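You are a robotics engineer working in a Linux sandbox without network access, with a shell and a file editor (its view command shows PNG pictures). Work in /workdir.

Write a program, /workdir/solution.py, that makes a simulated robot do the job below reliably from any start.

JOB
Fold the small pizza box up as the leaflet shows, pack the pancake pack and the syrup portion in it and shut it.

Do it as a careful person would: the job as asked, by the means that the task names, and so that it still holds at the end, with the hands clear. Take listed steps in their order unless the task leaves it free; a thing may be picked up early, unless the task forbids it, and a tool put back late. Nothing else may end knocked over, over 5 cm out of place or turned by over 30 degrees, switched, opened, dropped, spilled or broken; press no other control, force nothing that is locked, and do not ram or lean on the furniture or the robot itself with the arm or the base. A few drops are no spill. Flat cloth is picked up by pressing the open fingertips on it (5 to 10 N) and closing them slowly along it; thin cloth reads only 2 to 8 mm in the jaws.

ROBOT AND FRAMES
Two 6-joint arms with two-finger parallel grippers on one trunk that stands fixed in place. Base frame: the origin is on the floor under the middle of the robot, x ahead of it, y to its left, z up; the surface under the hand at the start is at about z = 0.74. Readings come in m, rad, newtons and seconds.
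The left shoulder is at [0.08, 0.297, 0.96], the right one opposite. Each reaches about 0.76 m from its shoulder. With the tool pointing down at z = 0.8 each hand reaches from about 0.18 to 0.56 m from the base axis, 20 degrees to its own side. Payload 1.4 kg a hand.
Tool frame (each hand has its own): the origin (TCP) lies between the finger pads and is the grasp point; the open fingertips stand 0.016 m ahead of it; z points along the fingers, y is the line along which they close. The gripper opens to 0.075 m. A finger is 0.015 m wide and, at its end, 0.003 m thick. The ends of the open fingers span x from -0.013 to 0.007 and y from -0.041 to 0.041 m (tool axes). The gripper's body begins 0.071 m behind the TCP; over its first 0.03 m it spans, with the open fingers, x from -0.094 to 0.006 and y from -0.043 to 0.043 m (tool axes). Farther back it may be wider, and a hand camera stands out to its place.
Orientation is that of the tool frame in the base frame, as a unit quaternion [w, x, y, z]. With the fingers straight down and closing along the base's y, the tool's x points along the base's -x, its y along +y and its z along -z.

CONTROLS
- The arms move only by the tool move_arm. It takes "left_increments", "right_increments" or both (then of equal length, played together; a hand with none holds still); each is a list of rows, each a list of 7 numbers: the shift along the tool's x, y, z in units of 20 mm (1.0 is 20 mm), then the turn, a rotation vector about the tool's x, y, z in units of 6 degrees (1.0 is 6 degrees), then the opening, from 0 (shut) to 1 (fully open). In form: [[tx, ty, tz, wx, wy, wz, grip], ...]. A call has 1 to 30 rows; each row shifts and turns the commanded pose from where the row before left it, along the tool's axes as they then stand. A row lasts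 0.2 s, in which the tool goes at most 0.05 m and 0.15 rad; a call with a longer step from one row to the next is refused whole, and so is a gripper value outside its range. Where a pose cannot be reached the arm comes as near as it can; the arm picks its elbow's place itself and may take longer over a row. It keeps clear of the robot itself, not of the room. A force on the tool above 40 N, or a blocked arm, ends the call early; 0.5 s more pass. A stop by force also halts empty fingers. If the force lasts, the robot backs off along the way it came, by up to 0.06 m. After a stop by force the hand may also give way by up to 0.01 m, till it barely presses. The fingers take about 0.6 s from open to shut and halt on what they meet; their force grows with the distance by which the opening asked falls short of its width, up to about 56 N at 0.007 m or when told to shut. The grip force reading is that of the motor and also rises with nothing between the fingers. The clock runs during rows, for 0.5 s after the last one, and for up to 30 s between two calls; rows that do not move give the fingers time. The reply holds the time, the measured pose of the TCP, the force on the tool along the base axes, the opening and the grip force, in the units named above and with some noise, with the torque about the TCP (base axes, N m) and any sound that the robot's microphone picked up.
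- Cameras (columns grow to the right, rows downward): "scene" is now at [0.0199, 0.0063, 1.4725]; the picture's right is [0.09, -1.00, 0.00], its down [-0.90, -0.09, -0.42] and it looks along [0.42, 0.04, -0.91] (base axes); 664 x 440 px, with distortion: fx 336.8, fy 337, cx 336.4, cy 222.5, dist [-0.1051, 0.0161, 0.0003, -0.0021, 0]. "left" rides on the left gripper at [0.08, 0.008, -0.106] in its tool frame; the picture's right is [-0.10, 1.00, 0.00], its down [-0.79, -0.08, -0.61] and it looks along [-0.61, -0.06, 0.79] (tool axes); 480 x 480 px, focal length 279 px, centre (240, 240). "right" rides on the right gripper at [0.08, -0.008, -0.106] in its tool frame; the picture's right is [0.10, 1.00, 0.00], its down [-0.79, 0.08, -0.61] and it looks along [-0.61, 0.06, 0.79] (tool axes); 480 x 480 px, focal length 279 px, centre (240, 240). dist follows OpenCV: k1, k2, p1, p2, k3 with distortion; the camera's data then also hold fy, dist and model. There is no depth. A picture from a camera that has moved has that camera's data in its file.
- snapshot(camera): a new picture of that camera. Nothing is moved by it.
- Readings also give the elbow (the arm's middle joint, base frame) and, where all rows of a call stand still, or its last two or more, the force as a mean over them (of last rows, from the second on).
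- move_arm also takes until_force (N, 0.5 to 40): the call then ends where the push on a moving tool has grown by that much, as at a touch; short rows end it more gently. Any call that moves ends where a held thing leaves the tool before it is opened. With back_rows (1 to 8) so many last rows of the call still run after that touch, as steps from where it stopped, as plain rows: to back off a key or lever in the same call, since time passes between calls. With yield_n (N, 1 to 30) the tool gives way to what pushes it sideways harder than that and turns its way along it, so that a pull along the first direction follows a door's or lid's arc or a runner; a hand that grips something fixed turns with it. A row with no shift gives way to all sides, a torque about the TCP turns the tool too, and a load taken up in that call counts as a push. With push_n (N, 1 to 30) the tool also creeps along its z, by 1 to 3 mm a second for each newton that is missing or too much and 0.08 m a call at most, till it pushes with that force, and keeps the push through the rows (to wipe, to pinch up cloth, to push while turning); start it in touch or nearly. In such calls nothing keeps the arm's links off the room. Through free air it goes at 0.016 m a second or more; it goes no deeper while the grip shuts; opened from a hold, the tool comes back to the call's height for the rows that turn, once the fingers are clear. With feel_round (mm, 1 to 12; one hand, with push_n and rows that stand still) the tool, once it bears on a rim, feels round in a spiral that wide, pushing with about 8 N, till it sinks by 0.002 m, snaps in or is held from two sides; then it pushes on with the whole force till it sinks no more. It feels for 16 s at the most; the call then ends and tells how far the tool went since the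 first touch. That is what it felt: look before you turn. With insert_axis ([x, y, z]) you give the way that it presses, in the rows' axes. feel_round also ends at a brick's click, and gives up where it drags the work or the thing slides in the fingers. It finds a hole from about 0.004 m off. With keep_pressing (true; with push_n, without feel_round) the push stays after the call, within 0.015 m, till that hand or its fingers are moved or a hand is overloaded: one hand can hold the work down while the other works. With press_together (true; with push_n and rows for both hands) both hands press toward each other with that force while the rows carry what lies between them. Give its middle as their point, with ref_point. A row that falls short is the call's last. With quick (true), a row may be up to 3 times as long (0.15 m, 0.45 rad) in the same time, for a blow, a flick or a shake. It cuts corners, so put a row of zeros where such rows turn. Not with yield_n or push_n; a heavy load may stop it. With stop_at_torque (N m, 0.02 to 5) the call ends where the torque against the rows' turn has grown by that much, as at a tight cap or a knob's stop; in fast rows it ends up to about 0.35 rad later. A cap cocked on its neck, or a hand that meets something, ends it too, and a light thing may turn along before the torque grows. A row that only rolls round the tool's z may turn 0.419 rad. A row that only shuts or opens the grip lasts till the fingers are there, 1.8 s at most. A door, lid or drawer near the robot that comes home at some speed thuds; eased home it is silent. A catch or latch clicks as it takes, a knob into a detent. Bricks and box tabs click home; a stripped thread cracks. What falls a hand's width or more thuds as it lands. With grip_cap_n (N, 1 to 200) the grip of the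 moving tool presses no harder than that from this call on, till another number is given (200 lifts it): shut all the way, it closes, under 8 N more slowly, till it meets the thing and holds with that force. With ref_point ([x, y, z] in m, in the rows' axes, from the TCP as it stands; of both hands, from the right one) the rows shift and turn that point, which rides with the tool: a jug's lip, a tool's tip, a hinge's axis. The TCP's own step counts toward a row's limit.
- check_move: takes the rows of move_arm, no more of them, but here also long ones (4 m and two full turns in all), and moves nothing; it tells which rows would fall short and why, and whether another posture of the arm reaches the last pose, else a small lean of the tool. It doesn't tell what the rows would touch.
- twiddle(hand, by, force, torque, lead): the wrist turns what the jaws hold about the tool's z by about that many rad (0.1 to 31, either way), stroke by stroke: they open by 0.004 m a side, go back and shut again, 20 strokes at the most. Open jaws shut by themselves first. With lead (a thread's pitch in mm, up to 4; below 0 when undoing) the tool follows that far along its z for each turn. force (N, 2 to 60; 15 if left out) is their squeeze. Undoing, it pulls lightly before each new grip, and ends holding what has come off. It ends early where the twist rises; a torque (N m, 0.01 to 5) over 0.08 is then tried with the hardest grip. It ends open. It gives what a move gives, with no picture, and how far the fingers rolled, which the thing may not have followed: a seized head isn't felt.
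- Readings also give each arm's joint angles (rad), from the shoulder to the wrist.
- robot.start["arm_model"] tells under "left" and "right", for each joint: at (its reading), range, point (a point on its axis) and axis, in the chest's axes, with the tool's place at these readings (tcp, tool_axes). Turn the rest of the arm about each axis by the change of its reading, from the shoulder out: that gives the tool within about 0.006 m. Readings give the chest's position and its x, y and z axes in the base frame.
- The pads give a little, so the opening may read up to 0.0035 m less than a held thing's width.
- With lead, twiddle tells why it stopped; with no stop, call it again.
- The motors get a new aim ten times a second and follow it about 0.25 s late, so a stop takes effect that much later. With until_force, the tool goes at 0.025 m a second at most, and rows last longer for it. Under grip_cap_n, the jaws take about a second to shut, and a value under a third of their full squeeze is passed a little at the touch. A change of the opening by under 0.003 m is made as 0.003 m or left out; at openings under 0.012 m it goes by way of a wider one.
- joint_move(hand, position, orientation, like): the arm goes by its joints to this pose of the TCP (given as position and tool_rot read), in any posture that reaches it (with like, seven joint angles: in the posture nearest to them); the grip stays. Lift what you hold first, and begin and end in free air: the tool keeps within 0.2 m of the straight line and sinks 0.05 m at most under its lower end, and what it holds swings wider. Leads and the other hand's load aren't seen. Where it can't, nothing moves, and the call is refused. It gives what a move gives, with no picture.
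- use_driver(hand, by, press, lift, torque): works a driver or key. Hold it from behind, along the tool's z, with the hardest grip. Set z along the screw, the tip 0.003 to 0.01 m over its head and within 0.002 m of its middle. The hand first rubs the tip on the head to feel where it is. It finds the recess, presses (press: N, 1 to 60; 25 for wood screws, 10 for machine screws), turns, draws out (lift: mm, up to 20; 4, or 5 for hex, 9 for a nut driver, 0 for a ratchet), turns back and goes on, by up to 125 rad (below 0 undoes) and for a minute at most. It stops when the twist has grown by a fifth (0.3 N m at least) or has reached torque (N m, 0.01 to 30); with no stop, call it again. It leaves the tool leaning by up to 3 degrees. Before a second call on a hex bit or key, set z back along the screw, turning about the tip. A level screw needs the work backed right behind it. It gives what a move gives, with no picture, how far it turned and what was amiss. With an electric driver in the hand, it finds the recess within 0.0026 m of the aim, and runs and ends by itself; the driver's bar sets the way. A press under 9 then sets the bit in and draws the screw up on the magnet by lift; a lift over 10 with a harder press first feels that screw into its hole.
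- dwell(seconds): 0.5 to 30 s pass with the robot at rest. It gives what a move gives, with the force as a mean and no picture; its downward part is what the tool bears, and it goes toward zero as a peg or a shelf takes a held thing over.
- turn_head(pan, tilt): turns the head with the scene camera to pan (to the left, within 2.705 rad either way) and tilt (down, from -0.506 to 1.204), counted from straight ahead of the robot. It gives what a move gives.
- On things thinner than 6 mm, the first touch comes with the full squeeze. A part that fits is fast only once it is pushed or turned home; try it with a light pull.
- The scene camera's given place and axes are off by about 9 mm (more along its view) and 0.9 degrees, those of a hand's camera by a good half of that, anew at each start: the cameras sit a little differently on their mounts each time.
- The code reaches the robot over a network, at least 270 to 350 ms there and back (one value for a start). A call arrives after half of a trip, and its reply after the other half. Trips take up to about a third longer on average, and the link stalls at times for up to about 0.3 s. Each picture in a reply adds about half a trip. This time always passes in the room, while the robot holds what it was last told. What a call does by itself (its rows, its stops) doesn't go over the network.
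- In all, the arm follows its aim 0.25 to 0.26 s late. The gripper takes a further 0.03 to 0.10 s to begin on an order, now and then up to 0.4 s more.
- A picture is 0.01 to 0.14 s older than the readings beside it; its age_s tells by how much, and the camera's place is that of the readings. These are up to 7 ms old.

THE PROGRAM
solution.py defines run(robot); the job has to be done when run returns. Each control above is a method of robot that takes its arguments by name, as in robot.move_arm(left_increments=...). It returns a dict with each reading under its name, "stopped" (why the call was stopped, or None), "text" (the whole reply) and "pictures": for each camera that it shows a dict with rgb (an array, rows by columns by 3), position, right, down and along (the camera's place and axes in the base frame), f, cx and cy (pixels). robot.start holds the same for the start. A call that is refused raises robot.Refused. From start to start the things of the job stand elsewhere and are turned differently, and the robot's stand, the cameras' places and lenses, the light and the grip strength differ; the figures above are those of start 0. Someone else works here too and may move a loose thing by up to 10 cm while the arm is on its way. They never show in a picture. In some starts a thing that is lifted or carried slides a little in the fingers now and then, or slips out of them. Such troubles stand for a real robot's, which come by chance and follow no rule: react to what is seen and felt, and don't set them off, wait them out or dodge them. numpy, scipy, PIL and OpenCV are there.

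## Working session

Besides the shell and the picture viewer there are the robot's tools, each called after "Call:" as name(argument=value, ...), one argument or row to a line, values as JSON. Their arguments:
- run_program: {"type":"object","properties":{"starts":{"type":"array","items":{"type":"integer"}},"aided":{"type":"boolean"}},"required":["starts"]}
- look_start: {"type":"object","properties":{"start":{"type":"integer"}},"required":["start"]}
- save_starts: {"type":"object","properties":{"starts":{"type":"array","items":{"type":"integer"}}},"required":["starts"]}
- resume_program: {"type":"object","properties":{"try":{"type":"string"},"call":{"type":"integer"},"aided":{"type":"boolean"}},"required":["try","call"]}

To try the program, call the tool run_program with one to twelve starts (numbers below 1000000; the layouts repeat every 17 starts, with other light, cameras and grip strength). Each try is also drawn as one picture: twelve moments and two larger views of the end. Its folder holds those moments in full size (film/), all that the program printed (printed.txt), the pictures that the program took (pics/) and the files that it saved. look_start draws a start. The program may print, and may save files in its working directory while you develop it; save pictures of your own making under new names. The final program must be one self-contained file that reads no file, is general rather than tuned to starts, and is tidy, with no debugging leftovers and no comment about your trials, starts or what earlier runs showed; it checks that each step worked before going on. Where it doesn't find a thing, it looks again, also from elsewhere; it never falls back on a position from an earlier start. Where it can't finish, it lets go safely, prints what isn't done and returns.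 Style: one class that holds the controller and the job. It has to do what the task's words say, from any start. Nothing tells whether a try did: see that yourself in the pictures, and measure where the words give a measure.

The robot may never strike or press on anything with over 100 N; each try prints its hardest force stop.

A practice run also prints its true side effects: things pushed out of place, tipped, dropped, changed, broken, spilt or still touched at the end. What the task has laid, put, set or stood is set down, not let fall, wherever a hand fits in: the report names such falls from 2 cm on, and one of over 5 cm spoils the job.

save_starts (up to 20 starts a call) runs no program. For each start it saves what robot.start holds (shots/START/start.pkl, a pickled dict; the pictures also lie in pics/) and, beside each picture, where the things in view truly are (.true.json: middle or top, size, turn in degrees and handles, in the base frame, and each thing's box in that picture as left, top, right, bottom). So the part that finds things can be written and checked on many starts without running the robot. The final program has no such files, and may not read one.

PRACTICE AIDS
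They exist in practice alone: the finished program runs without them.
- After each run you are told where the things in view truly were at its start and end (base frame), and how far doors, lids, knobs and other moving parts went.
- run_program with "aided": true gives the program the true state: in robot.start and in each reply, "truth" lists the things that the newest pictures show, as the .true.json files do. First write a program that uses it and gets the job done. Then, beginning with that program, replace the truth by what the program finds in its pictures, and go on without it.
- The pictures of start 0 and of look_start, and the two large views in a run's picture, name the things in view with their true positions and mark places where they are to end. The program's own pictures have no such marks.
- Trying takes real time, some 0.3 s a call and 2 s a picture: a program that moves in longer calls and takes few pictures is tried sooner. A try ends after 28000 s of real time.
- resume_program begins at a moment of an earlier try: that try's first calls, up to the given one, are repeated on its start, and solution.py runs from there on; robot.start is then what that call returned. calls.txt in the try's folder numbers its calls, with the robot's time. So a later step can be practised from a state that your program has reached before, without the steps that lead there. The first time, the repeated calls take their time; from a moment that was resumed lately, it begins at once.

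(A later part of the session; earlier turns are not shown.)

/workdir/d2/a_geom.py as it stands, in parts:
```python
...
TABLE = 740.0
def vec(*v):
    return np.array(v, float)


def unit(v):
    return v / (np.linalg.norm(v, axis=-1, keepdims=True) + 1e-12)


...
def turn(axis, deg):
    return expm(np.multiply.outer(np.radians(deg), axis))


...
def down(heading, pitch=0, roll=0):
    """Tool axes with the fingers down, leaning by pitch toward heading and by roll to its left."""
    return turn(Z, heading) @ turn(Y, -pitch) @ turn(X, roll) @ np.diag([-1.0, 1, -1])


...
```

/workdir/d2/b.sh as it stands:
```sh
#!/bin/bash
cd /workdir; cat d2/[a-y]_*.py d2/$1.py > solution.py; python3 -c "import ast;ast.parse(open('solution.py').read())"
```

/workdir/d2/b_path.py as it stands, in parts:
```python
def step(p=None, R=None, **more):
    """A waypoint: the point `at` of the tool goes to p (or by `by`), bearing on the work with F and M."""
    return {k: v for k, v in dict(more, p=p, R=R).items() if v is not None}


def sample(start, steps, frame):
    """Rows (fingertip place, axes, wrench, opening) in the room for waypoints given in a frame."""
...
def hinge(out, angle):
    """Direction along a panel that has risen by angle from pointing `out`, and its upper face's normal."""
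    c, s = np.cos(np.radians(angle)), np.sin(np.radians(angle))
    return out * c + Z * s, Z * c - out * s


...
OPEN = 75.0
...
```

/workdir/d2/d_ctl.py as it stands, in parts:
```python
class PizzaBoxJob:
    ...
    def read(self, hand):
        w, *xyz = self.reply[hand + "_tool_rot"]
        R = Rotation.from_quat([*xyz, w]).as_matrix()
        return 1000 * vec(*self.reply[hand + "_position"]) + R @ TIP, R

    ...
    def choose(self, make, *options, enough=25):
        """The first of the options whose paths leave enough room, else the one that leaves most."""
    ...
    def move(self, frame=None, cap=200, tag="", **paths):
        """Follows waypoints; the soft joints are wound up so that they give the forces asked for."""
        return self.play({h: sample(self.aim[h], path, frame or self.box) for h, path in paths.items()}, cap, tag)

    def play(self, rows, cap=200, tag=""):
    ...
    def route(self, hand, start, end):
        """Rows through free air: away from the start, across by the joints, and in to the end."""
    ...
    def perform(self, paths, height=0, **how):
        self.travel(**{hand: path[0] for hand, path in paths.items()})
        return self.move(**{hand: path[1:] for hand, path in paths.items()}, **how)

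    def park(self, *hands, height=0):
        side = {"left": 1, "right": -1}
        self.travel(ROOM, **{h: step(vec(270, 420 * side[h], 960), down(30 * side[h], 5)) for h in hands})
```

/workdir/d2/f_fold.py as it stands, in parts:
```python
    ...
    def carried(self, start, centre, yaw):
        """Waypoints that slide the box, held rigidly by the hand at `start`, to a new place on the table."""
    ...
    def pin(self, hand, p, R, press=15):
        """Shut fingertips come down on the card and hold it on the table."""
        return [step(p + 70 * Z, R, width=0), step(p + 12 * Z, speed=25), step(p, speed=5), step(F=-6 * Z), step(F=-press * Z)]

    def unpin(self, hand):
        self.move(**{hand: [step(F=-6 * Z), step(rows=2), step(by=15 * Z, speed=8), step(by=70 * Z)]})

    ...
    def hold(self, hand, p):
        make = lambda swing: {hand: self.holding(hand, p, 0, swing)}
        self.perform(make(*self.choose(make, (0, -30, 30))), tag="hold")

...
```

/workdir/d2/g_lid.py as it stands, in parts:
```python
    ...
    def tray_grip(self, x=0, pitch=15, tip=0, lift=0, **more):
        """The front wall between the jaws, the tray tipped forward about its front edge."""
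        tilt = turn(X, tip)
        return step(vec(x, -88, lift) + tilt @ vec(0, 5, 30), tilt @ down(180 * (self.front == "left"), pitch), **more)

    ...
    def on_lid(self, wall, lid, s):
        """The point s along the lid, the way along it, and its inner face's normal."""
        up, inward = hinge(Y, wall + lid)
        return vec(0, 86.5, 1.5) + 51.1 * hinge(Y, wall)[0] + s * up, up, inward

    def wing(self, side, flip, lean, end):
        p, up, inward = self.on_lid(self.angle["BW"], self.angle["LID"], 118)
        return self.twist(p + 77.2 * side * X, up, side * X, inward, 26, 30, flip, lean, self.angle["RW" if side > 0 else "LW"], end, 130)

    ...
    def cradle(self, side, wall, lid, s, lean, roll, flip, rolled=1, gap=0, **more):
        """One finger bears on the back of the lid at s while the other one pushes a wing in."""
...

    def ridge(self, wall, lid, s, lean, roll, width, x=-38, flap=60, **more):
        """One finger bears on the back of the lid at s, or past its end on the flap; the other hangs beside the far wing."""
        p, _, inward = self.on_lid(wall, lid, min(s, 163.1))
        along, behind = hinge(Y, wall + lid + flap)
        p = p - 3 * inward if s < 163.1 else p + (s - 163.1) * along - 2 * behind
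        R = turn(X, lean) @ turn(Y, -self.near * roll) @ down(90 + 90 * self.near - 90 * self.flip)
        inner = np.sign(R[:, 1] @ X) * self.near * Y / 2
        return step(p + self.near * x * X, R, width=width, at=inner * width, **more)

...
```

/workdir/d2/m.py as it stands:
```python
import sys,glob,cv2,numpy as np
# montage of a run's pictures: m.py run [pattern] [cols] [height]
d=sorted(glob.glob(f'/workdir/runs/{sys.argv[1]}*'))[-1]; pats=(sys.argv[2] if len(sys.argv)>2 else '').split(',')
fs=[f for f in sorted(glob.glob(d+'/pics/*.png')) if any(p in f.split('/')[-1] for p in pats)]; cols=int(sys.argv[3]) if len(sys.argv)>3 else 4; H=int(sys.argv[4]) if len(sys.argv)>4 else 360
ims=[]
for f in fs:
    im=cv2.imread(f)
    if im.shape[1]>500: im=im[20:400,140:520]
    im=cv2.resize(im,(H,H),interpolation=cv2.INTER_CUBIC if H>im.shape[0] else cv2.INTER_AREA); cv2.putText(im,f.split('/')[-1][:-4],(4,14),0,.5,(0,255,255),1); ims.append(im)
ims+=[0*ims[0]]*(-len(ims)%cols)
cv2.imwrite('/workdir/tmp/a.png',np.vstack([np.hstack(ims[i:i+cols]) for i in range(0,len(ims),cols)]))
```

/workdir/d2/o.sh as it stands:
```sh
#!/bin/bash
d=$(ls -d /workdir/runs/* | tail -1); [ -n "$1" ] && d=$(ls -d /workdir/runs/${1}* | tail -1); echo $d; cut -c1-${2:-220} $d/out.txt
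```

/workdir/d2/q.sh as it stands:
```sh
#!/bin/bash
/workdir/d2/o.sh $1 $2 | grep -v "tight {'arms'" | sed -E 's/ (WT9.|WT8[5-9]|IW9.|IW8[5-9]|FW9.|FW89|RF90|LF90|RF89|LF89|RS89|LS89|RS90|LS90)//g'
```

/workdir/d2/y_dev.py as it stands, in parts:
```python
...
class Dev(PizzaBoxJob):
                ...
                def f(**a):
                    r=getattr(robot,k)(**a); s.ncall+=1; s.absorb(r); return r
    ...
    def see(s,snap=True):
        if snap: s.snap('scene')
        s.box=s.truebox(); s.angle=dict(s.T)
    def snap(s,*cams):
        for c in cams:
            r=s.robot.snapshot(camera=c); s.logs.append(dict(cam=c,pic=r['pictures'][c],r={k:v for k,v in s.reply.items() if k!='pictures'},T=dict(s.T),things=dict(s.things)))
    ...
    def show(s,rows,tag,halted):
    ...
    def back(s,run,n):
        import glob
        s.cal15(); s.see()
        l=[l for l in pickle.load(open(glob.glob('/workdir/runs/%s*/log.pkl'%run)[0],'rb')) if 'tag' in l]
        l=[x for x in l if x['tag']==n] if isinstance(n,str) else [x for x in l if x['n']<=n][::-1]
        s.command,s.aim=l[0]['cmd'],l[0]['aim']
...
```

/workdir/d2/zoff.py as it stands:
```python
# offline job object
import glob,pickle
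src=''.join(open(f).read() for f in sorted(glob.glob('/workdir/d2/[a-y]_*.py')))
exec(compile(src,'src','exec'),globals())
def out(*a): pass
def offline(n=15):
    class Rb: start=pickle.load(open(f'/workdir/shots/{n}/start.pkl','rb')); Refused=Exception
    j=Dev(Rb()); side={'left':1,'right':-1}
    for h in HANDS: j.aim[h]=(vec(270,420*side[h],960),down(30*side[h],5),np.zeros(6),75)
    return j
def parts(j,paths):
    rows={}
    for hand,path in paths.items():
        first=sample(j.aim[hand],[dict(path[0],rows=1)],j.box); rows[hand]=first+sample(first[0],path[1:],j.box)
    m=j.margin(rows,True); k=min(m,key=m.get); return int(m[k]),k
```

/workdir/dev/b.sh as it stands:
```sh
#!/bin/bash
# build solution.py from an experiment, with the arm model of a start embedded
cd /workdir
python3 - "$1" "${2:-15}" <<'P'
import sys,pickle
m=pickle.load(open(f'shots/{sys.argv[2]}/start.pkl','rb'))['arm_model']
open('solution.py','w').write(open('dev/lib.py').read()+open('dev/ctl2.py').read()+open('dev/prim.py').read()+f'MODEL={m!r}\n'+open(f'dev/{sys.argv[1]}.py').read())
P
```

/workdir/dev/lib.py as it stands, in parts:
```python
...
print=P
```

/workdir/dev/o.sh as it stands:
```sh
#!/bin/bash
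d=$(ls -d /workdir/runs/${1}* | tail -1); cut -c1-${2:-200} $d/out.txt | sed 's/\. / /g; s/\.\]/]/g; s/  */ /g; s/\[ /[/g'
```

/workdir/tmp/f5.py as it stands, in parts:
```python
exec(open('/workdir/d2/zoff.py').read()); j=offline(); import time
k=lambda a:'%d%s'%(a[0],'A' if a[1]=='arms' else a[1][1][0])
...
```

```bash
cd /workdir; python3 - <<'E'
s=open('d2/g_lid.py').read()
s=s[:s.index('    def ridge(')]
s+='''    def ridge(self, lid, lean, gap=0, short=0, **more):
        """One finger holds the lid down by its flap while the other one, `gap` away from it, pushes the far wing in."""
        p, up, inward = self.on_lid(90, lid, 163.1)
        along, behind = hinge(Y, 90 + lid + self.angle["FL"])
        first = p + (13 - short) * along - 2 * behind - 38 * self.near * X
        span = p - 32 * up + 24 * inward - (77 + gap) * self.near * X - short * along - first
        across, fingers = unit(span), turn(X, -lean) @ -Z
        fingers = unit(fingers - (fingers @ across) * across)
        width = min(OPEN, np.linalg.norm(span))
        return step(first, np.c_[np.cross(self.near * across, fingers), self.near * across, fingers], width=width, at=-self.near * Y * width / 2, **more)

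    def nudge(self, lid, lean, pitch, gap=0, **more):
        """Shut fingertips on the outer face of the near wing."""
        p, _, inward = self.on_lid(90, lid, 105)
        R = turn(X, lean) @ down(90 + 90 * self.near, pitch)
        return step(p + 26 * inward + (83 + gap) * self.near * X, R, width=0, **more)

    # ---- The contents

    def fetch(self, hand, thing, place, across, grip, cap):
        """Takes a thing by its width and sets it down in the box, the jaws closing along `across`."""
        centre, yaw, size = thing
        origin, axes = self.box
        height = max(6, size[2] / 2 - 5)
        p = (vec(*centre[:2], TABLE + height) - origin) @ axes
        headings = [yaw - np.degrees(np.arctan2(axes[1, 0], axes[0, 0])) + a for a in ((0, 180) if size[0] > size[1] else range(0, 360, 30))]

        def take(heading, pitch):
            return [step(p + 70 * Z, down(heading, pitch), width=OPEN), step(p + 25 * Z, speed=20), step(p, speed=8), step(width=0, rows=10)]

        def put(heading, pitch):
            goal = vec(*place, 3 + height)
            return [step(goal + 85 * Z, down(heading, pitch), width=0), step(goal + 15 * Z, speed=15), step(goal, F=-1 * Z, speed=5)]

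        first, pitch, last = self.choose(lambda a, pitch, b: {hand: take(a, pitch) + put(b, pitch)}, headings, (0, 10, -10, 20, -20), across)
        self.perform({hand: take(first, pitch)}, cap=cap, tag="take")
        self.move(cap=cap, tag="lift", **{hand: [step(p + 25 * Z, speed=10), step(p + 100 * Z, speed=25)]})
        self.play({hand: self.route(hand, self.aim[hand], sample(self.aim[hand], [dict(put(last, pitch)[0], rows=1)], self.box)[0])}, cap, "over")
        self.move(cap=cap, tag="put", **{hand: put(last, pitch)[1:]})
        self.move(tag="free", **{hand: [step(width=grip + 10, rows=3), step(by=25 * Z, speed=10), step(by=70 * Z)]})
'''
open('d2/g_lid.py','w').write(s)
E
cat > tmp/f6.py <<'E'
exec(open('/workdir/d2/zoff.py').read()); j=offline(); import time
k=lambda a:'%d%s'%(a[0],'A' if a[1]=='arms' else a[1][1][0])
j.angle['FL']=60
s=j.ridge(34,20); print(s['p'],s['p']+s['R']@(-2*s['at']),s['R'][:,2]*100,s['R'][:,0]*100,s['width'])
def best(f,*opts):
    b=max(((parts(j,f(*o)),o) for o in itertools.product(*opts)),key=lambda t:t[0][0]); return k(b[0])+str(b[1]).replace(' ',''),b[1]
for c in ((415,110),(400,60),(430,50),(370,80)):
 for yaw in (135,145,155,165):
  j.box=(vec(*c,TABLE),turn(Z,yaw)); hold=lambda p:[step(vec(0,-84,55),turn(X,35)@down(180,p))]*2
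  r2,(ln,)=best(lambda ln:{'right':[j.ridge(l,ln) for l in (34,58)],'left':hold(10)},(0,15,30,45))
  l2,o=best(lambda a,b:{'left':[j.nudge(l,a,b) for l in (34,58)],'right':[j.ridge(l,ln) for l in (34,58)]},(0,20,40),(20,35,50))
  print(c,yaw,'R',r2,'L',l2)
E
python3 tmp/f6.py
```

```text
[-38. -18. 189.] [-77.  -7. 148.] [ 51. -57. -64.] [-53. -80.  29.] 57.69273264218744
(415, 110) 135 R -51j(45,) L -51j(0,20)
(415, 110) 145 R -72j(45,) L -72j(0,20)
(415, 110) 155 R -97j(45,) L -97j(0,20)
(415, 110) 165 R -129j(45,) L -129j(0,20)
(400, 60) 135 R -58j(45,) L -58j(0,20)
(400, 60) 145 R -81j(45,) L -81j(0,20)
(400, 60) 155 R -109j(45,) L -109j(0,20)
(400, 60) 165 R -145j(45,) L -145j(0,20)
(430, 50) 135 R -64j(45,) L -64j(0,20)
(430, 50) 145 R -88j(45,) L -88j(0,20)
(430, 50) 155 R -118j(45,) L -118j(0,20)
(430, 50) 165 R -155j(15,) L -155j(0,20)
(370, 80) 135 R -49j(45,) L -49j(0,20)
(370, 80) 145 R -71j(45,) L -71j(0,20)
(370, 80) 155 R -97j(45,) L -97j(0,20)
(370, 80) 165 R -130j(45,) L -130j(0,20)
```

```bash
cd /workdir; sed -i 's/np.c_\[np.cross(self.near \* across, fingers), self.near \* across, fingers\], width=width, at=-self.near \* Y/np.c_[np.cross(-self.near * across, fingers), -self.near * across, fingers], width=width, at=self.near * Y/' d2/g_lid.py; python3 tmp/f6.py
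```

```text
[-38. -18. 189.] [-77.  -7. 148.] [ 51. -57. -64.] [ 53.  80. -29.] 57.69273264218744
(415, 110) 135 R 7j(15,) L 49r(0,35)
(415, 110) 145 R 50j(30,) L 73A(40,20)
(415, 110) 155 R 67A(45,) L 70A(40,20)
(415, 110) 165 R 67A(45,) L 57p(40,20)
(400, 60) 135 R 29j(15,) L 86p(40,35)
(400, 60) 145 R 67A(45,) L 70A(40,20)
(400, 60) 155 R 67A(45,) L 66p(40,20)
(400, 60) 165 R 67A(45,) L 45A(20,20)
(430, 50) 135 R -26r(15,) L 89j(20,35)
(430, 50) 145 R 49j(30,) L 86p(40,35)
(430, 50) 155 R 67A(45,) L 70A(40,20)
(430, 50) 165 R 67A(45,) L 70A(40,20)
(370, 80) 135 R 51j(30,) L 73A(40,20)
(370, 80) 145 R 67A(45,) L 66p(40,20)
(370, 80) 155 R 67A(45,) L 40p(20,20)
(370, 80) 165 R 67A(45,) L 31p(0,20)
```

```bash
cd /workdir; cat > d2/e18.py <<'E'
def carry(j,c,yaw):
    j.move(tag='carry',cap=20,left=j.carried(j.tray_grip(),c,yaw)); j.see(False)
def thing(j,n):
    t=j.things[n]; return vec(*t['centre'])*1000,t['yaw'],vec(*t['size'])*1000
def experiment(j):
    j.back('066',36)
    carry(j,(415,60),155); j.see()
    j.move(left=[step(width=40,rows=3),step(by=60*Z)])
    j.fetch('left',thing(j,'pancake pack'),(-28,6),(90,-90),52,5); j.park('left'); j.see()
    j.fetch('right',thing(j,'syrup portion'),(38,6),(180,0),48,5); j.see()
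    j.perform({'left':j.pin('left',vec(0,-84,56),turn(X,35)@down(180,10),14)},tag='hold'); j.see(False)
    far=lambda *a,**k:j.cradle(-1,*a,24,-1,**k)
    first=far(j.angle['BW'],j.angle['LID'],148,70,rolled=.5,gap=30)
    j.perform({'right':[dict(first,p=first['p']+vec(0,30,-22)),dict(first,speed=10)]},tag='touch'); j.see()
    for a in ((55,14,146,55),(75,18,146,40),(90,22,148,22)):
        j.move(tag='shove',right=[far(*a,rolled=.5,gap=30,speed=15,F=1.*hinge(Y,a[0]+a[1])[1])]); j.see(False)
    j.move(tag='ridge',right=[j.ridge(34,30,20,35,speed=8)]); j.see()
    j.move(tag='ridge',right=[j.ridge(34,30,20,speed=8,F=-1.5*Z)]); j.see()
    j.unpin('left')
    j.perform({'left':[j.nudge(34,30,20,35),j.nudge(34,30,20,12,speed=10)]},tag='near'); j.see(); j.snap('left','right')
    j.move(tag='close',right=[j.ridge(34,30,rows=5,F=vec(2,0,-1.5))],left=[j.nudge(34,30,20,rows=5,F=-3*X)]); j.see()
    for l in (38,44,50,58):
        j.move(tag='L%d'%l,right=[j.ridge(l,30,rows=3,F=vec(2,0,-1.5))],left=[j.nudge(l,30,20,rows=3,F=-3*X)]); j.see(l>45)
    j.snap('left','right')
E
d2/b.sh e18
```

```text
(no output)
```

Call:
resume_program(
  try="066_start15",
  call=288,
  aided=true,
)

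```text
start 15: the program ran to its end; ended at 901 s after 30 calls; force stops 0; side effects: pancake box roll is still touched; pancake box lid is still touched; pancake box flap is still touched; picture: runs/070_start15/film.png
truly, at the start (base frame, m): small pizza box middle [0.366, 0.077, 0.741], turned -177.0 degrees; pancake pack middle [0.451, 0.386, 0.751], turned 76.0 degrees; small pizza box inside top [0.366, 0.075, 0.743], turned -177.0 degrees; syrup portion middle [0.339, -0.407, 0.749], turned 131.0 degrees; small pizza box lid flap middle [0.384, -0.244, 0.741], turned to 0.0 degrees (shut 90.0, open 0.0); small pizza box right lid wing middle [0.282, -0.151, 0.741], turned to 0.0 degrees (shut 90.0, open 0.0); small pizza box inner wall middle [0.356, 0.246, 0.741], turned to -0.0 degrees (shut 90.0, open 0.0); small pizza box wall top middle [0.358, 0.218, 0.741], turned to -0.0 degrees (shut 90.0, open 0.0); small pizza box lid middle [0.378, -0.142, 0.741], turned to 0.0 degrees (shut 90.0, open 0.0); small pizza box right front ear middle [0.252, 0.183, 0.741], turned to -0.0 degrees (shut 90.0, open 0.0); small pizza box front wall middle [0.359, 0.189, 0.741], turned to -0.0 degrees (shut 90.0, open 0.0); small pizza box left lid wing middle [0.475, -0.14, 0.741], turned to 0.0 degrees (shut 90.0, open 0.0)
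truly, at the end (base frame, m): small pizza box middle [0.413, 0.06, 0.741], turned 156.0 degrees; pancake pack middle [0.435, 0.048, 0.754], turned 66.0 degrees; small pizza box inside top [0.412, 0.058, 0.743], turned 156.0 degrees; small pizza box wall top middle [0.447, 0.136, 0.793], turned to 88.0 degrees (shut 90.0, open 0.0); small pizza box front wall middle [0.448, 0.139, 0.767], turned to 89.4 degrees (shut 90.0, open 0.0); small pizza box inner wall middle [0.445, 0.133, 0.768], turned to 91.2 degrees (shut 90.0, open 0.0); small pizza box right front ear middle [0.398, 0.158, 0.767], turned to 89.6 degrees (shut 90.0, open 0.0); small pizza box left lid wing middle [0.473, -0.007, 0.861], turned to 73.0 degrees (shut 90.0, open 0.0); small pizza box lid flap middle [0.413, 0.061, 0.941], turned to 59.3 degrees (shut 90.0, open 0.0); small pizza box lid middle [0.39, 0.009, 0.866], turned to 30.0 degrees (shut 90.0, open 0.0); small pizza box right side middle [0.338, 0.093, 0.767], turned to 89.1 degrees (shut 90.0, open 0.0); small pizza box left side middle [0.487, 0.027, 0.767], turned to 89.1 degrees (shut 90.0, open 0.0); small pizza box right lid wing middle [0.322, 0.06, 0.861], turned to 72.1 degrees (shut 90.0, open 0.0); small pizza box left back ear middle [0.427, -0.038, 0.767], turned to 89.3 degrees (shut 90.0, open 0.0); small pizza box back wall middle [0.376, -0.021, 0.767], turned to 85.5 degrees (shut 90.0, open 0.0); leaflet middle [0.764, 0.061, 0.873], turned -78.0 degrees
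truly, parts that move: small pizza box lid flap turns from 90 (shut) to 0 (open) degrees: 0 at the start, 0 to 59.6 on the way, 59.3 at the end; small pizza box right lid wing turns from 90 (shut) to 0 (open) degrees: 0 at the start, 0 to 72.1 on the way, 72.1 at the end; small pizza box inner wall turns from 90 (shut) to 0 (open) degrees: -0 at the start, -0 to 91.3 on the way, 91.2 at the end; small pizza box wall top turns from 90 (shut) to 0 (open) degrees: -0 at the start, -0 to 89.2 on the way, 88 at the end; small pizza box lid turns from 90 (shut) to 0 (open) degrees: 0 at the start, 0 to 30 on the way, 30 at the end; small pizza box right front ear turns from 90 (shut) to 0 (open) degrees: -0 at the start, -0 to 89.6 on the way, 89.6 at the end; small pizza box front wall turns from 90 (shut) to 0 (open) degrees: -0 at the start, -0 to 89.5 on the way, 89.4 at the end; small pizza box left lid wing turns from 90 (shut) to 0 (open) degrees: 0 at the start, 0 to 73 on the way, 73 at the end
```

```bash
cd /workdir; d2/q.sh | tail -40; python3 d2/m.py 070 left,right,scene 6 300
```

```text
/workdir/runs/070_start15
carry[2] l[-37 -69 29] e[3 -1 -1] F[-1 1 0] w9/24 | box[413 60] y156 RB83 LB84 BW30 LID9 RW72 LW73 FL60 
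  # choose ((61.09740149073177), ((-80.0), 0, -90))
take[6] l[99 -312 6] e[1 1 0] F[0 0 0] w52/4 | box[413 60] y156 RB84 LB84 BW30 LID9 RW72 LW73 FL60 
lift[7] l[99 -310 101] e[1 3 -5] F[1 1 2] w52/4 | box[413 60] y156 RB84 LB84 BW30 LID9 RW72 LW73 FL60 
over[8] l[-24 6 92] e[4 0 -2] F[-4 1 1] w52/5 | box[413 60] y156 RB84 LB84 BW30 LID9 RW72 LW73 FL60 
put[9] l[-25 7 11] e[3 1 2] F[1 0 0] w52/4 | box[413 60] y156 RB84 LB84 BW30 LID9 RW72 LW73 FL60 
free[10] l[-24 6 100] e[4 0 -4] F[-1 0 1] w62/0 | box[413 60] y156 RB84 LB84 BW30 LID9 RW72 LW73 FL60 
  # choose ((25.147958522400227), ((95.0), 10, 180))
take[14] r[-122 458 5] e[0 1 -1] F[0 0 0] w47/4 | box[413 60] y156 RB84 LB84 BW30 LID9 RW72 LW73 FL60 
lift[15] r[-121 457 102] e[1 0 -4] F[-1 0 2] w47/4 | box[413 60] y156 RB84 LB84 BW30 LID9 RW72 LW73 FL60 
over[16] r[42 7 92] e[4 1 -2] F[-1 0 1] w47/4 | box[413 60] y156 RB84 LB84 BW30 LID9 RW72 LW73 FL60 
put[17] r[40 5 13] e[2 -1 4] F[-1 2 -3] w47/4 | box[413 60] y156 RB84 LB84 BW30 LID9 RW72 LW73 FL60 
free[18] r[38 5 103] e[0 -1 -1] F[1 2 -1] w58/0 | box[413 60] y156 RB84 LB84 BW30 LID9 RW72 LW73 FL60 
hold[21] l[1 -87 51] e[1 -3 -5] F[1 -1 -12] | box[413 60] y156 RB83 LB84 BW30 LID9 RW72 LW73 FL60 
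touch[24] r[-48 244 121] e[0 0 -2] F[0 0 -1] w75/0 | box[413 60] y156 RB84 LB84 BW30 LID10 RW72 LW73 FL60 
shove[26] r[-46 162 184] e[1 -3 3] F[-3 -1 0] w75/0 | box[413 60] y156 RB87 LB87 BW30 LID13 RW72 LW73 FL60 
shove[27] r[-47 86 199] e[1 -3 2] F[-3 -2 1] w75/0 | box[413 60] y156 RB89 LB89 BW30 LID17 RW72 LW73 FL60 
shove[28] r[-47 27 190] e[1 -1 1] F[-1 -2 0] w75/0 | box[413 60] y156 RB89 LB90 BW90 LID21 RW72 LW73 FL60 
ridge[29] r[-64 27 169] e[4 4 -2] F[0 -1 0] w75/0 | box[413 60] y156 RB89 LB90 BW90 LID23 RW72 LW73 FL59 
  tight {'r reach': -19}
UNFINISHED there is no room for the next move
```

View /workdir/tmp/a.png

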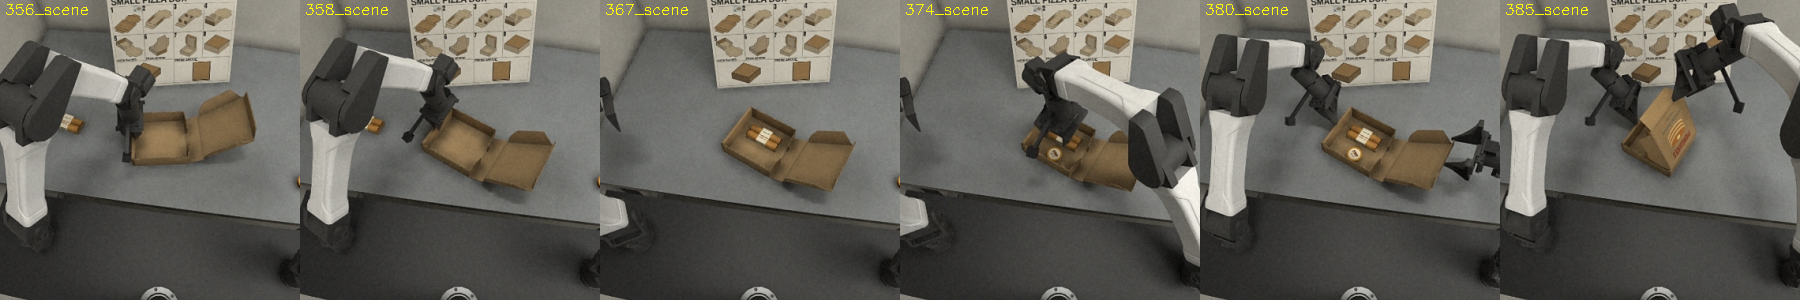

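```bash
cd /workdir; cat > tmp/f6.py <<'E'
exec(open('/workdir/d2/zoff.py').read()); j=offline(); import time
k=lambda a:'%d%s'%(a[0],'A' if a[1]=='arms' else a[1][1][0])
j.angle['FL']=60
for c in ((413,60),(400,20),(370,60)):
 for yaw in (145,156,165):
  j.box=(vec(*c,TABLE),turn(Z,yaw))
  print(c,yaw,[k(parts(j,{'right':[j.ridge(34,ln,16,35),j.ridge(34,ln,16),j.ridge(34,ln),j.ridge(58,ln)]})) for ln in (20,30,40,50,60)])
E
python3 tmp/f6.py
cat > d2/e19.py <<'E'
def experiment(j):
    j.back('070',28); L=50
    j.move(tag='ridge',right=[j.ridge(34,L,16,35,speed=8)]); j.see()
    j.move(tag='ridge',right=[j.ridge(34,L,16,speed=8,F=-1.5*Z)]); j.see()
    j.unpin('left')
    j.perform({'left':[j.nudge(34,30,20,35),j.nudge(34,30,20,12,speed=10)]},tag='near'); j.see(); j.snap('left','right')
    j.move(tag='close',right=[j.ridge(34,L,rows=5,F=vec(2,0,-1.5))],left=[j.nudge(34,30,20,rows=5,F=-3*X)]); j.see()
    for l in (38,44,50,58):
        j.move(tag='L%d'%l,right=[j.ridge(l,L,rows=3,F=vec(2,0,-1.5))],left=[j.nudge(l,30,20,rows=3,F=-3*X)]); j.see(l>45)
    j.snap('left','right')
E
d2/b.sh e19
```

```text
(413, 60) 145 ['16r', '111j', '119j', '129j', '116t']
(413, 60) 156 ['-102r', '39r', '100j', '105j', '110j']
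(413, 60) 165 ['-194r', '-62r', '70r', '89j', '91j']
(400, 20) 145 ['62j', '106j', '111j', '120j', '116t']
(400, 20) 156 ['-29r', '80j', '94j', '97j', '101j']
(400, 20) 165 ['-119r', '7r', '84j', '82j', '83j']
(370, 60) 145 ['85j', '115j', '124j', '131t', '116t']
(370, 60) 156 ['12r', '100j', '104j', '110j', '116j']
(370, 60) 165 ['-81r', '53r', '91j', '93j', '95j']
```

Call:
resume_program(
  try="070_start15",
  call=316,
  aided=true,
)

```text
start 15: the program ran to its end; ended at 924 s after 21 calls; force stops 0; side effects: pancake box left dust is still touched; pancake box flap is still touched; picture: runs/071_start15/film.png
truly, at the start (base frame, m): small pizza box middle [0.366, 0.077, 0.741], turned -177.0 degrees; pancake pack middle [0.451, 0.386, 0.751], turned 76.0 degrees; small pizza box inside top [0.366, 0.075, 0.743], turned -177.0 degrees; syrup portion middle [0.339, -0.407, 0.749], turned 131.0 degrees; small pizza box lid flap middle [0.384, -0.244, 0.741], turned to 0.0 degrees (shut 90.0, open 0.0); small pizza box right lid wing middle [0.282, -0.151, 0.741], turned to 0.0 degrees (shut 90.0, open 0.0); small pizza box inner wall middle [0.356, 0.246, 0.741], turned to -0.0 degrees (shut 90.0, open 0.0); small pizza box wall top middle [0.358, 0.218, 0.741], turned to -0.0 degrees (shut 90.0, open 0.0); small pizza box lid middle [0.378, -0.142, 0.741], turned to 0.0 degrees (shut 90.0, open 0.0); small pizza box right front ear middle [0.252, 0.183, 0.741], turned to -0.0 degrees (shut 90.0, open 0.0); small pizza box front wall middle [0.359, 0.189, 0.741], turned to -0.0 degrees (shut 90.0, open 0.0); small pizza box left lid wing middle [0.475, -0.14, 0.741], turned to 0.0 degrees (shut 90.0, open 0.0)
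truly, at the end (base frame, m): small pizza box middle [0.483, 0.031, 0.741], turned -177.0 degrees; pancake pack middle [0.508, 0.031, 0.754], turned 92.0 degrees; small pizza box inside top [0.483, 0.029, 0.743], turned -177.0 degrees; syrup portion middle [0.438, 0.022, 0.752], turned -117.0 degrees; small pizza box right lid wing middle [0.405, 0.023, 0.823], turned to 87.0 degrees (shut 90.0, open 0.0); small pizza box left lid wing middle [0.561, 0.03, 0.823], turned to 87.0 degrees (shut 90.0, open 0.0); small pizza box lid flap middle [0.479, 0.1, 0.876], turned to 51.3 degrees (shut 90.0, open 0.0); small pizza box lid middle [0.483, 0.013, 0.838], turned to 56.3 degrees (shut 90.0, open 0.0); small pizza box right side middle [0.401, 0.027, 0.767], turned to 89.1 degrees (shut 90.0, open 0.0); small pizza box right front ear middle [0.426, 0.112, 0.767], turned to 89.6 degrees (shut 90.0, open 0.0); small pizza box left side middle [0.564, 0.035, 0.767], turned to 89.1 degrees (shut 90.0, open 0.0); small pizza box wall top middle [0.479, 0.114, 0.793], turned to 88.0 degrees (shut 90.0, open 0.0); small pizza box inner wall middle [0.479, 0.11, 0.768], turned to 91.2 degrees (shut 90.0, open 0.0); small pizza box front wall middle [0.479, 0.117, 0.767], turned to 89.4 degrees (shut 90.0, open 0.0); small pizza box back wall middle [0.487, -0.056, 0.767], turned to 90.3 degrees (shut 90.0, open 0.0); leaflet middle [0.764, 0.061, 0.873], turned -78.0 degrees
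truly, parts that move: small pizza box lid flap turns from 90 (shut) to 0 (open) degrees: 0 at the start, 0 to 59.6 on the way, 51.3 at the end; small pizza box right lid wing turns from 90 (shut) to 0 (open) degrees: 0 at the start, 0 to 87 on the way, 87 at the end; small pizza box inner wall turns from 90 (shut) to 0 (open) degrees: -0 at the start, -0 to 91.3 on the way, 91.2 at the end; small pizza box wall top turns from 90 (shut) to 0 (open) degrees: -0 at the start, -0 to 89.2 on the way, 88 at the end; small pizza box lid turns from 90 (shut) to 0 (open) degrees: 0 at the start, 0 to 57.5 on the way, 56.3 at the end; small pizza box right front ear turns from 90 (shut) to 0 (open) degrees: -0 at the start, -0 to 89.6 on the way, 89.6 at the end; small pizza box front wall turns from 90 (shut) to 0 (open) degrees: -0 at the start, -0 to 89.5 on the way, 89.4 at the end; small pizza box left lid wing turns from 90 (shut) to 0 (open) degrees: 0 at the start, 0 to 87.1 on the way, 87 at the end
```

```bash
cd /workdir; d2/q.sh | tail -40; python3 d2/m.py 071 left,right,scene 6 300
```

```text
/workdir/runs/071_start15
ridge[2] r[-63 24 173] e[3 2 3] F[0 0 -1] w70/0 | box[413 60] y156 LB90 BW90 LID25 RW72 LW73 FL59 
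ridge[4] r[-64 -5 159] e[2 7 -10] F[-2 -3 -1] w70/0 | box[413 60] y156 LB90 BW90 LID37 RW72 LW73 FL59 
near[8] l[98 7 126] e[3 0 1] F[-2 0 -1] | box[419 58] y158 LB90 BW90 LID37 RW74 LW73 FL59 
close[12] r[-74 -9 161] e[-17 3 -7] F[6 1 0] w58/2 r[1 4 -2] l[88 5 126] e[5 -2 1] F[-5 0 -1] | box[432 55] y161 RB90 LB90 BW90 LID37 RW80 LW82 FL59 
L38[14] r[-74 -16 156] e[-17 4 -5] F[4 -3 0] w58/1 r[1 3 -2] l[89 0 120] e[6 -1 0] F[-5 0 1] | box[443 50] y165 RB90 LB90 BW90 LID41 RW83 LW83 FL59 
L44[15] r[-74 -25 146] e[-16 6 -4] F[-1 -5 0] w58/1 r[0 3 -2] l[89 -8 110] e[6 -3 0] F[-3 1 0] | box[451 43] y170 t1 z0.743 RB90 LB90 BW90 LID47 RW86 LW86 FL59 
L50[16] r[-76 -32 134] e[-19 9 -3] F[6 -2 0] w58/1 r[1 3 -2] l[88 -17 99] e[5 -6 -1] F[-5 1 -1] | box[460 35] y174 t2 z0.744 RB90 LB90 BW90 LID53 RW87 LW87 FL54 
  tight {'r reach': 2}
L58[18] r[-67 -35 98] e[-9 16 -21] F[3 -2 0] w58/1 r[3 1 -1] l[85 -25 84] e[2 -8 -2] F[-4 1 1] | box[479 30] y-179 RB90 LB90 BW90 LID58 RW87 LW87 FL50 
```

View /workdir/tmp/a.png

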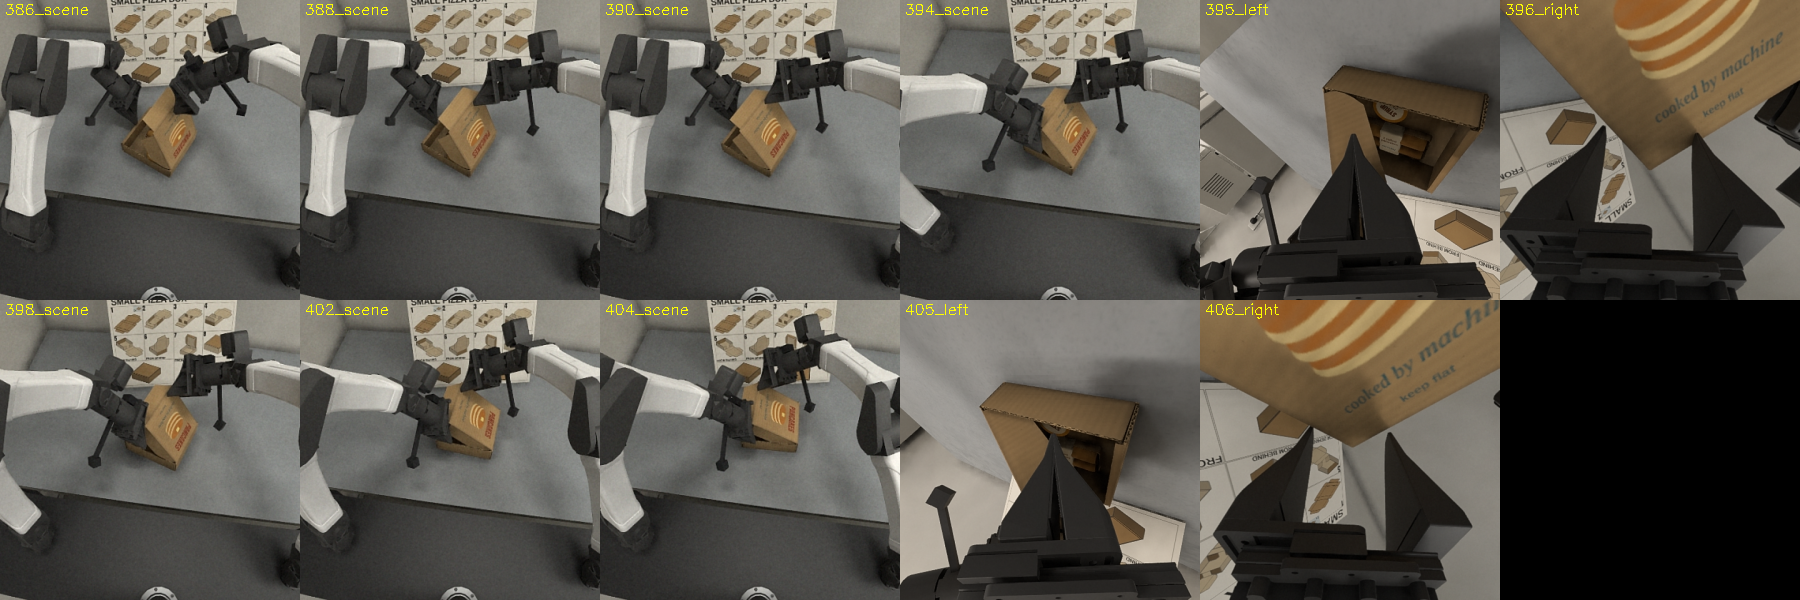

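```bash
cd /workdir; cat > d2/e20.py <<'E'
def experiment(j):
    j.back('071',21)
    j.move(tag='off',left=[step(by=30*X,speed=10),step(by=vec(20,0,60))],right=[step(width=75,rows=2),step(by=vec(-10,15,30),speed=5),step(by=vec(0,30,60))]); j.see()
    j.reply=j.robot.dwell(seconds=10); j.see(); j.show({},'dwell',0)
E
d2/b.sh e20
```

```text
(no output)
```

Call:
resume_program(
  try="071_start15",
  call=337,
  aided=true,
)

```text
start 15: the program ran to its end; ended at 925 s after 1 calls; force stops 0; side effects: pancake box left dust is still touched; pancake box flap is still touched; picture: runs/072_start15/film.png
truly, at the start (base frame, m): small pizza box middle [0.366, 0.077, 0.741], turned -177.0 degrees; pancake pack middle [0.451, 0.386, 0.751], turned 76.0 degrees; small pizza box inside top [0.366, 0.075, 0.743], turned -177.0 degrees; syrup portion middle [0.339, -0.407, 0.749], turned 131.0 degrees; small pizza box lid flap middle [0.384, -0.244, 0.741], turned to 0.0 degrees (shut 90.0, open 0.0); small pizza box right lid wing middle [0.282, -0.151, 0.741], turned to 0.0 degrees (shut 90.0, open 0.0); small pizza box inner wall middle [0.356, 0.246, 0.741], turned to -0.0 degrees (shut 90.0, open 0.0); small pizza box wall top middle [0.358, 0.218, 0.741], turned to -0.0 degrees (shut 90.0, open 0.0); small pizza box lid middle [0.378, -0.142, 0.741], turned to 0.0 degrees (shut 90.0, open 0.0); small pizza box right front ear middle [0.252, 0.183, 0.741], turned to -0.0 degrees (shut 90.0, open 0.0); small pizza box front wall middle [0.359, 0.189, 0.741], turned to -0.0 degrees (shut 90.0, open 0.0); small pizza box left lid wing middle [0.475, -0.14, 0.741], turned to 0.0 degrees (shut 90.0, open 0.0)
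truly, at the end (base frame, m): small pizza box middle [0.482, 0.03, 0.741], turned -177.0 degrees; pancake pack middle [0.507, 0.031, 0.754], turned 93.0 degrees; small pizza box inside top [0.482, 0.028, 0.743], turned -177.0 degrees; syrup portion middle [0.437, 0.021, 0.752], turned -116.0 degrees; small pizza box right lid wing middle [0.404, 0.021, 0.823], turned to 87.0 degrees (shut 90.0, open 0.0); small pizza box left lid wing middle [0.56, 0.029, 0.822], turned to 87.0 degrees (shut 90.0, open 0.0); small pizza box lid flap middle [0.478, 0.099, 0.875], turned to 51.2 degrees (shut 90.0, open 0.0); small pizza box lid middle [0.483, 0.011, 0.837], turned to 56.7 degrees (shut 90.0, open 0.0); small pizza box right side middle [0.4, 0.025, 0.767], turned to 89.1 degrees (shut 90.0, open 0.0); small pizza box right front ear middle [0.425, 0.11, 0.767], turned to 89.6 degrees (shut 90.0, open 0.0); small pizza box left side middle [0.563, 0.034, 0.767], turned to 89.1 degrees (shut 90.0, open 0.0); small pizza box wall top middle [0.477, 0.113, 0.793], turned to 88.0 degrees (shut 90.0, open 0.0); small pizza box inner wall middle [0.477, 0.109, 0.768], turned to 91.2 degrees (shut 90.0, open 0.0); small pizza box front wall middle [0.477, 0.116, 0.767], turned to 89.4 degrees (shut 90.0, open 0.0); small pizza box left back ear middle [0.54, -0.051, 0.767], turned to 89.7 degrees (shut 90.0, open 0.0); small pizza box right back ear middle [0.433, -0.057, 0.767], turned to 89.6 degrees (shut 90.0, open 0.0)
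truly, parts that move: small pizza box lid flap turns from 90 (shut) to 0 (open) degrees: 0 at the start, 0 to 59.5 on the way, 51.2 at the end; small pizza box right lid wing turns from 90 (shut) to 0 (open) degrees: 0 at the start, 0 to 87 on the way, 87 at the end; small pizza box inner wall turns from 90 (shut) to 0 (open) degrees: -0 at the start, -0 to 91.2 on the way, 91.2 at the end; small pizza box wall top turns from 90 (shut) to 0 (open) degrees: -0 at the start, -0 to 88 on the way, 88 at the end; small pizza box lid turns from 90 (shut) to 0 (open) degrees: 0 at the start, 0 to 57.5 on the way, 56.7 at the end; small pizza box right front ear turns from 90 (shut) to 0 (open) degrees: -0 at the start, -0 to 89.6 on the way, 89.6 at the end; small pizza box front wall turns from 90 (shut) to 0 (open) degrees: -0 at the start, -0 to 89.5 on the way, 89.4 at the end; small pizza box left lid wing turns from 90 (shut) to 0 (open) degrees: 0 at the start, 0 to 87.1 on the way, 87 at the end
```

```bash
cd /workdir; d2/q.sh | tail -40
```

```text
/workdir/runs/072_start15
  tight {'r reach': -66}
UNFINISHED there is no room for the next move
```

```bash
cd /workdir; cat > d2/e19.py <<'E'
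def experiment(j):
    j.back('070',28); L=50
    j.move(tag='ridge',right=[j.ridge(34,L,16,35,speed=8),j.ridge(34,L,16,speed=8,F=-1*Z)])
    j.unpin('left')
    j.perform({'left':[j.nudge(34,30,20,45),j.nudge(34,30,20,20,speed=10)]},tag='near'); j.snap('scene')
    j.move(tag='close',right=[j.ridge(34,L,-2,rows=5,F=vec(3,0,-1))],left=[j.nudge(34,30,20,0,rows=5,F=-3*X)]); j.snap('scene')
    for l in (42,50,60):
        j.move(tag='L%d'%l,right=[j.ridge(l,L,-2,rows=3,F=vec(3,0,-1))],left=[j.nudge(l,30,20,0,rows=3,F=-3*X)]); j.snap('scene')
    j.move(tag='off',left=[j.nudge(60,30,20,30,rows=4)],right=[j.ridge(60,L,20,rows=4,F=-1*Z)]); j.snap('scene')
    j.move(tag='off',right=[j.ridge(40,L,20,speed=5)]); j.snap('scene')
    j.move(tag='off',right=[j.ridge(25,L,20,speed=5),step(by=vec(0,40,20))]); j.see()
    j.reply=j.robot.dwell(seconds=10); j.see(); j.show({},'dwell',0)
E
d2/b.sh e19
```

```text
(no output)
```

Call:
resume_program(
  try="070_start15",
  call=316,
  aided=true,
)

```text
start 15: the program ran to its end; ended at 940 s after 22 calls; force stops 0; side effects: pancake box flap is still touched; picture: runs/073_start15/film.png
truly, at the start (base frame, m): small pizza box middle [0.366, 0.077, 0.741], turned -177.0 degrees; pancake pack middle [0.451, 0.386, 0.751], turned 76.0 degrees; small pizza box inside top [0.366, 0.075, 0.743], turned -177.0 degrees; syrup portion middle [0.339, -0.407, 0.749], turned 131.0 degrees; small pizza box lid flap middle [0.384, -0.244, 0.741], turned to 0.0 degrees (shut 90.0, open 0.0); small pizza box right lid wing middle [0.282, -0.151, 0.741], turned to 0.0 degrees (shut 90.0, open 0.0); small pizza box inner wall middle [0.356, 0.246, 0.741], turned to -0.0 degrees (shut 90.0, open 0.0); small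 pizza box wall top middle [0.358, 0.218, 0.741], turned to -0.0 degrees (shut 90.0, open 0.0); small pizza box lid middle [0.378, -0.142, 0.741], turned to 0.0 degrees (shut 90.0, open 0.0); small pizza box right front ear middle [0.252, 0.183, 0.741], turned to -0.0 degrees (shut 90.0, open 0.0); small pizza box front wall middle [0.359, 0.189, 0.741], turned to -0.0 degrees (shut 90.0, open 0.0); small pizza box left lid wing middle [0.475, -0.14, 0.741], turned to 0.0 degrees (shut 90.0, open 0.0)
truly, at the end (base frame, m): small pizza box middle [0.468, 0.102, 0.741], turned -167.0 degrees; pancake pack middle [0.493, 0.106, 0.754], turned 105.0 degrees; small pizza box inside top [0.469, 0.1, 0.743], turned -167.0 degrees; syrup portion middle [0.425, 0.083, 0.752], turned -107.0 degrees; small pizza box lid flap middle [0.488, 0.021, 0.961], turned to 59.5 degrees (shut 90.0, open 0.0); small pizza box lid middle [0.493, 0.0, 0.87], turned to 25.6 degrees (shut 90.0, open 0.0); small pizza box right lid wing middle [0.407, 0.0, 0.873], turned to 72.2 degrees (shut 90.0, open 0.0); small pizza box right side middle [0.389, 0.083, 0.767], turned to 89.0 degrees (shut 90.0, open 0.0); small pizza box right front ear middle [0.398, 0.171, 0.767], turned to 89.6 degrees (shut 90.0, open 0.0); small pizza box wall top middle [0.449, 0.183, 0.793], turned to 88.0 degrees (shut 90.0, open 0.0); small pizza box left lid wing middle [0.569, 0.038, 0.872], turned to 73.1 degrees (shut 90.0, open 0.0); small pizza box inner wall middle [0.45, 0.179, 0.768], turned to 91.2 degrees (shut 90.0, open 0.0); small pizza box front wall middle [0.448, 0.186, 0.767], turned to 89.4 degrees (shut 90.0, open 0.0); small pizza box right back ear middle [0.436, 0.007, 0.767], turned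 to 87.8 degrees (shut 90.0, open 0.0); small pizza box back wall middle [0.491, 0.008, 0.765], turned to 66.4 degrees (shut 90.0, open 0.0); small pizza box left back ear middle [0.54, 0.032, 0.767], turned to 87.8 degrees (shut 90.0, open 0.0)
truly, parts that move: small pizza box lid flap turns from 90 (shut) to 0 (open) degrees: 0 at the start, 0 to 93.5 on the way, 59.5 at the end; small pizza box right lid wing turns from 90 (shut) to 0 (open) degrees: 0 at the start, 0 to 78.2 on the way, 72.2 at the end; small pizza box inner wall turns from 90 (shut) to 0 (open) degrees: -0 at the start, -0 to 91.2 on the way, 91.2 at the end; small pizza box wall top turns from 90 (shut) to 0 (open) degrees: -0 at the start, -0 to 88 on the way, 88 at the end; small pizza box lid turns from 90 (shut) to 0 (open) degrees: 0 at the start, 0 to 40.6 on the way, 25.6 at the end; small pizza box right front ear turns from 90 (shut) to 0 (open) degrees: -0 at the start, -0 to 89.6 on the way, 89.6 at the end; small pizza box front wall turns from 90 (shut) to 0 (open) degrees: -0 at the start, -0 to 89.5 on the way, 89.4 at the end; small pizza box left lid wing turns from 90 (shut) to 0 (open) degrees: 0 at the start, 0 to 78.6 on the way, 73.1 at the end
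```

```bash
cd /workdir; d2/q.sh | tail -40; python3 d2/m.py 073 left,right,scene 6 300
```

```text
/workdir/runs/073_start15
ridge[2] r[-64 -7 162] e[1 5 -7] F[-2 -2 -1] w70/0 | box[413 60] y156 LB90 BW90 LID36 RW72 LW73 FL59 
near[5] l[106 6 126] e[3 0 1] F[-1 0 1] | box[412 61] y164 RB90 LB90 BW90 LID35 RW74 LW73 FL58 
close[7] r[-74 -12 164] e[-17 0 -4] F[6 -1 -1] w56/2 r[0 4 -2] l[92 3 124] e[9 -4 -1] F[-7 1 0] | box[425 57] y165 RB90 LB90 BW90 LID36 RW75 LW79 FL60 
L42[9] r[-75 -24 158] e[-19 4 5] F[7 -2 -1] w56/1 r[-1 4 -2] l[90 -8 113] e[7 -5 0] F[-5 1 -1] | box[428 58] y165 RB90 LB90 BW90 LID40 RW78 LW78 FL63 
L50[11] r[-68 -46 157] e[-12 -5 20] F[3 0 -3] w56/0 r[-3 3 0] l[80 -14 105] e[-3 -3 5] F[-4 0 -2] | box[452 75] y177 RB90 LB90 BW90 LID40 RW78 LW78 FL77 
L60[13] r[-66 -67 153] e[-9 -14 40] F[3 -2 -6] w56/0 r[-6 2 0] l[71 -17 93] e[-12 0 10] F[-4 0 -2] r[0 3 0] | box[472 96] y-168 RB90 LB90 BW90 LID41 RW78 LW77 FL94 
off[15] l[112 -17 84] e[-1 0 1] F[1 -1 0] r[-78 -66 148] e[-10 -13 34] F[0 -3 -4] w73/0 r[-5 2 0] | box[471 101] y-165 RB90 LB90 BW90 LID41 RW77 LW77 FL70 
off[17] r[-68 -24 152] e[0 0 -5] F[-2 -1 0] w73/0 | box[469 102] y-166 RB89 LB89 BW88 LID31 RW72 LW73 FL60 
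off[19] r[-68 46 203] e[0 -1 0] F[2 2 -1] w73/0 | box[468 102] y-167 RB88 LB88 BW66 LID26 RW72 LW73 FL60 
dwell[22] | box[468 102] y-167 RB88 LB88 BW66 LID26 RW72 LW73 FL60 
```

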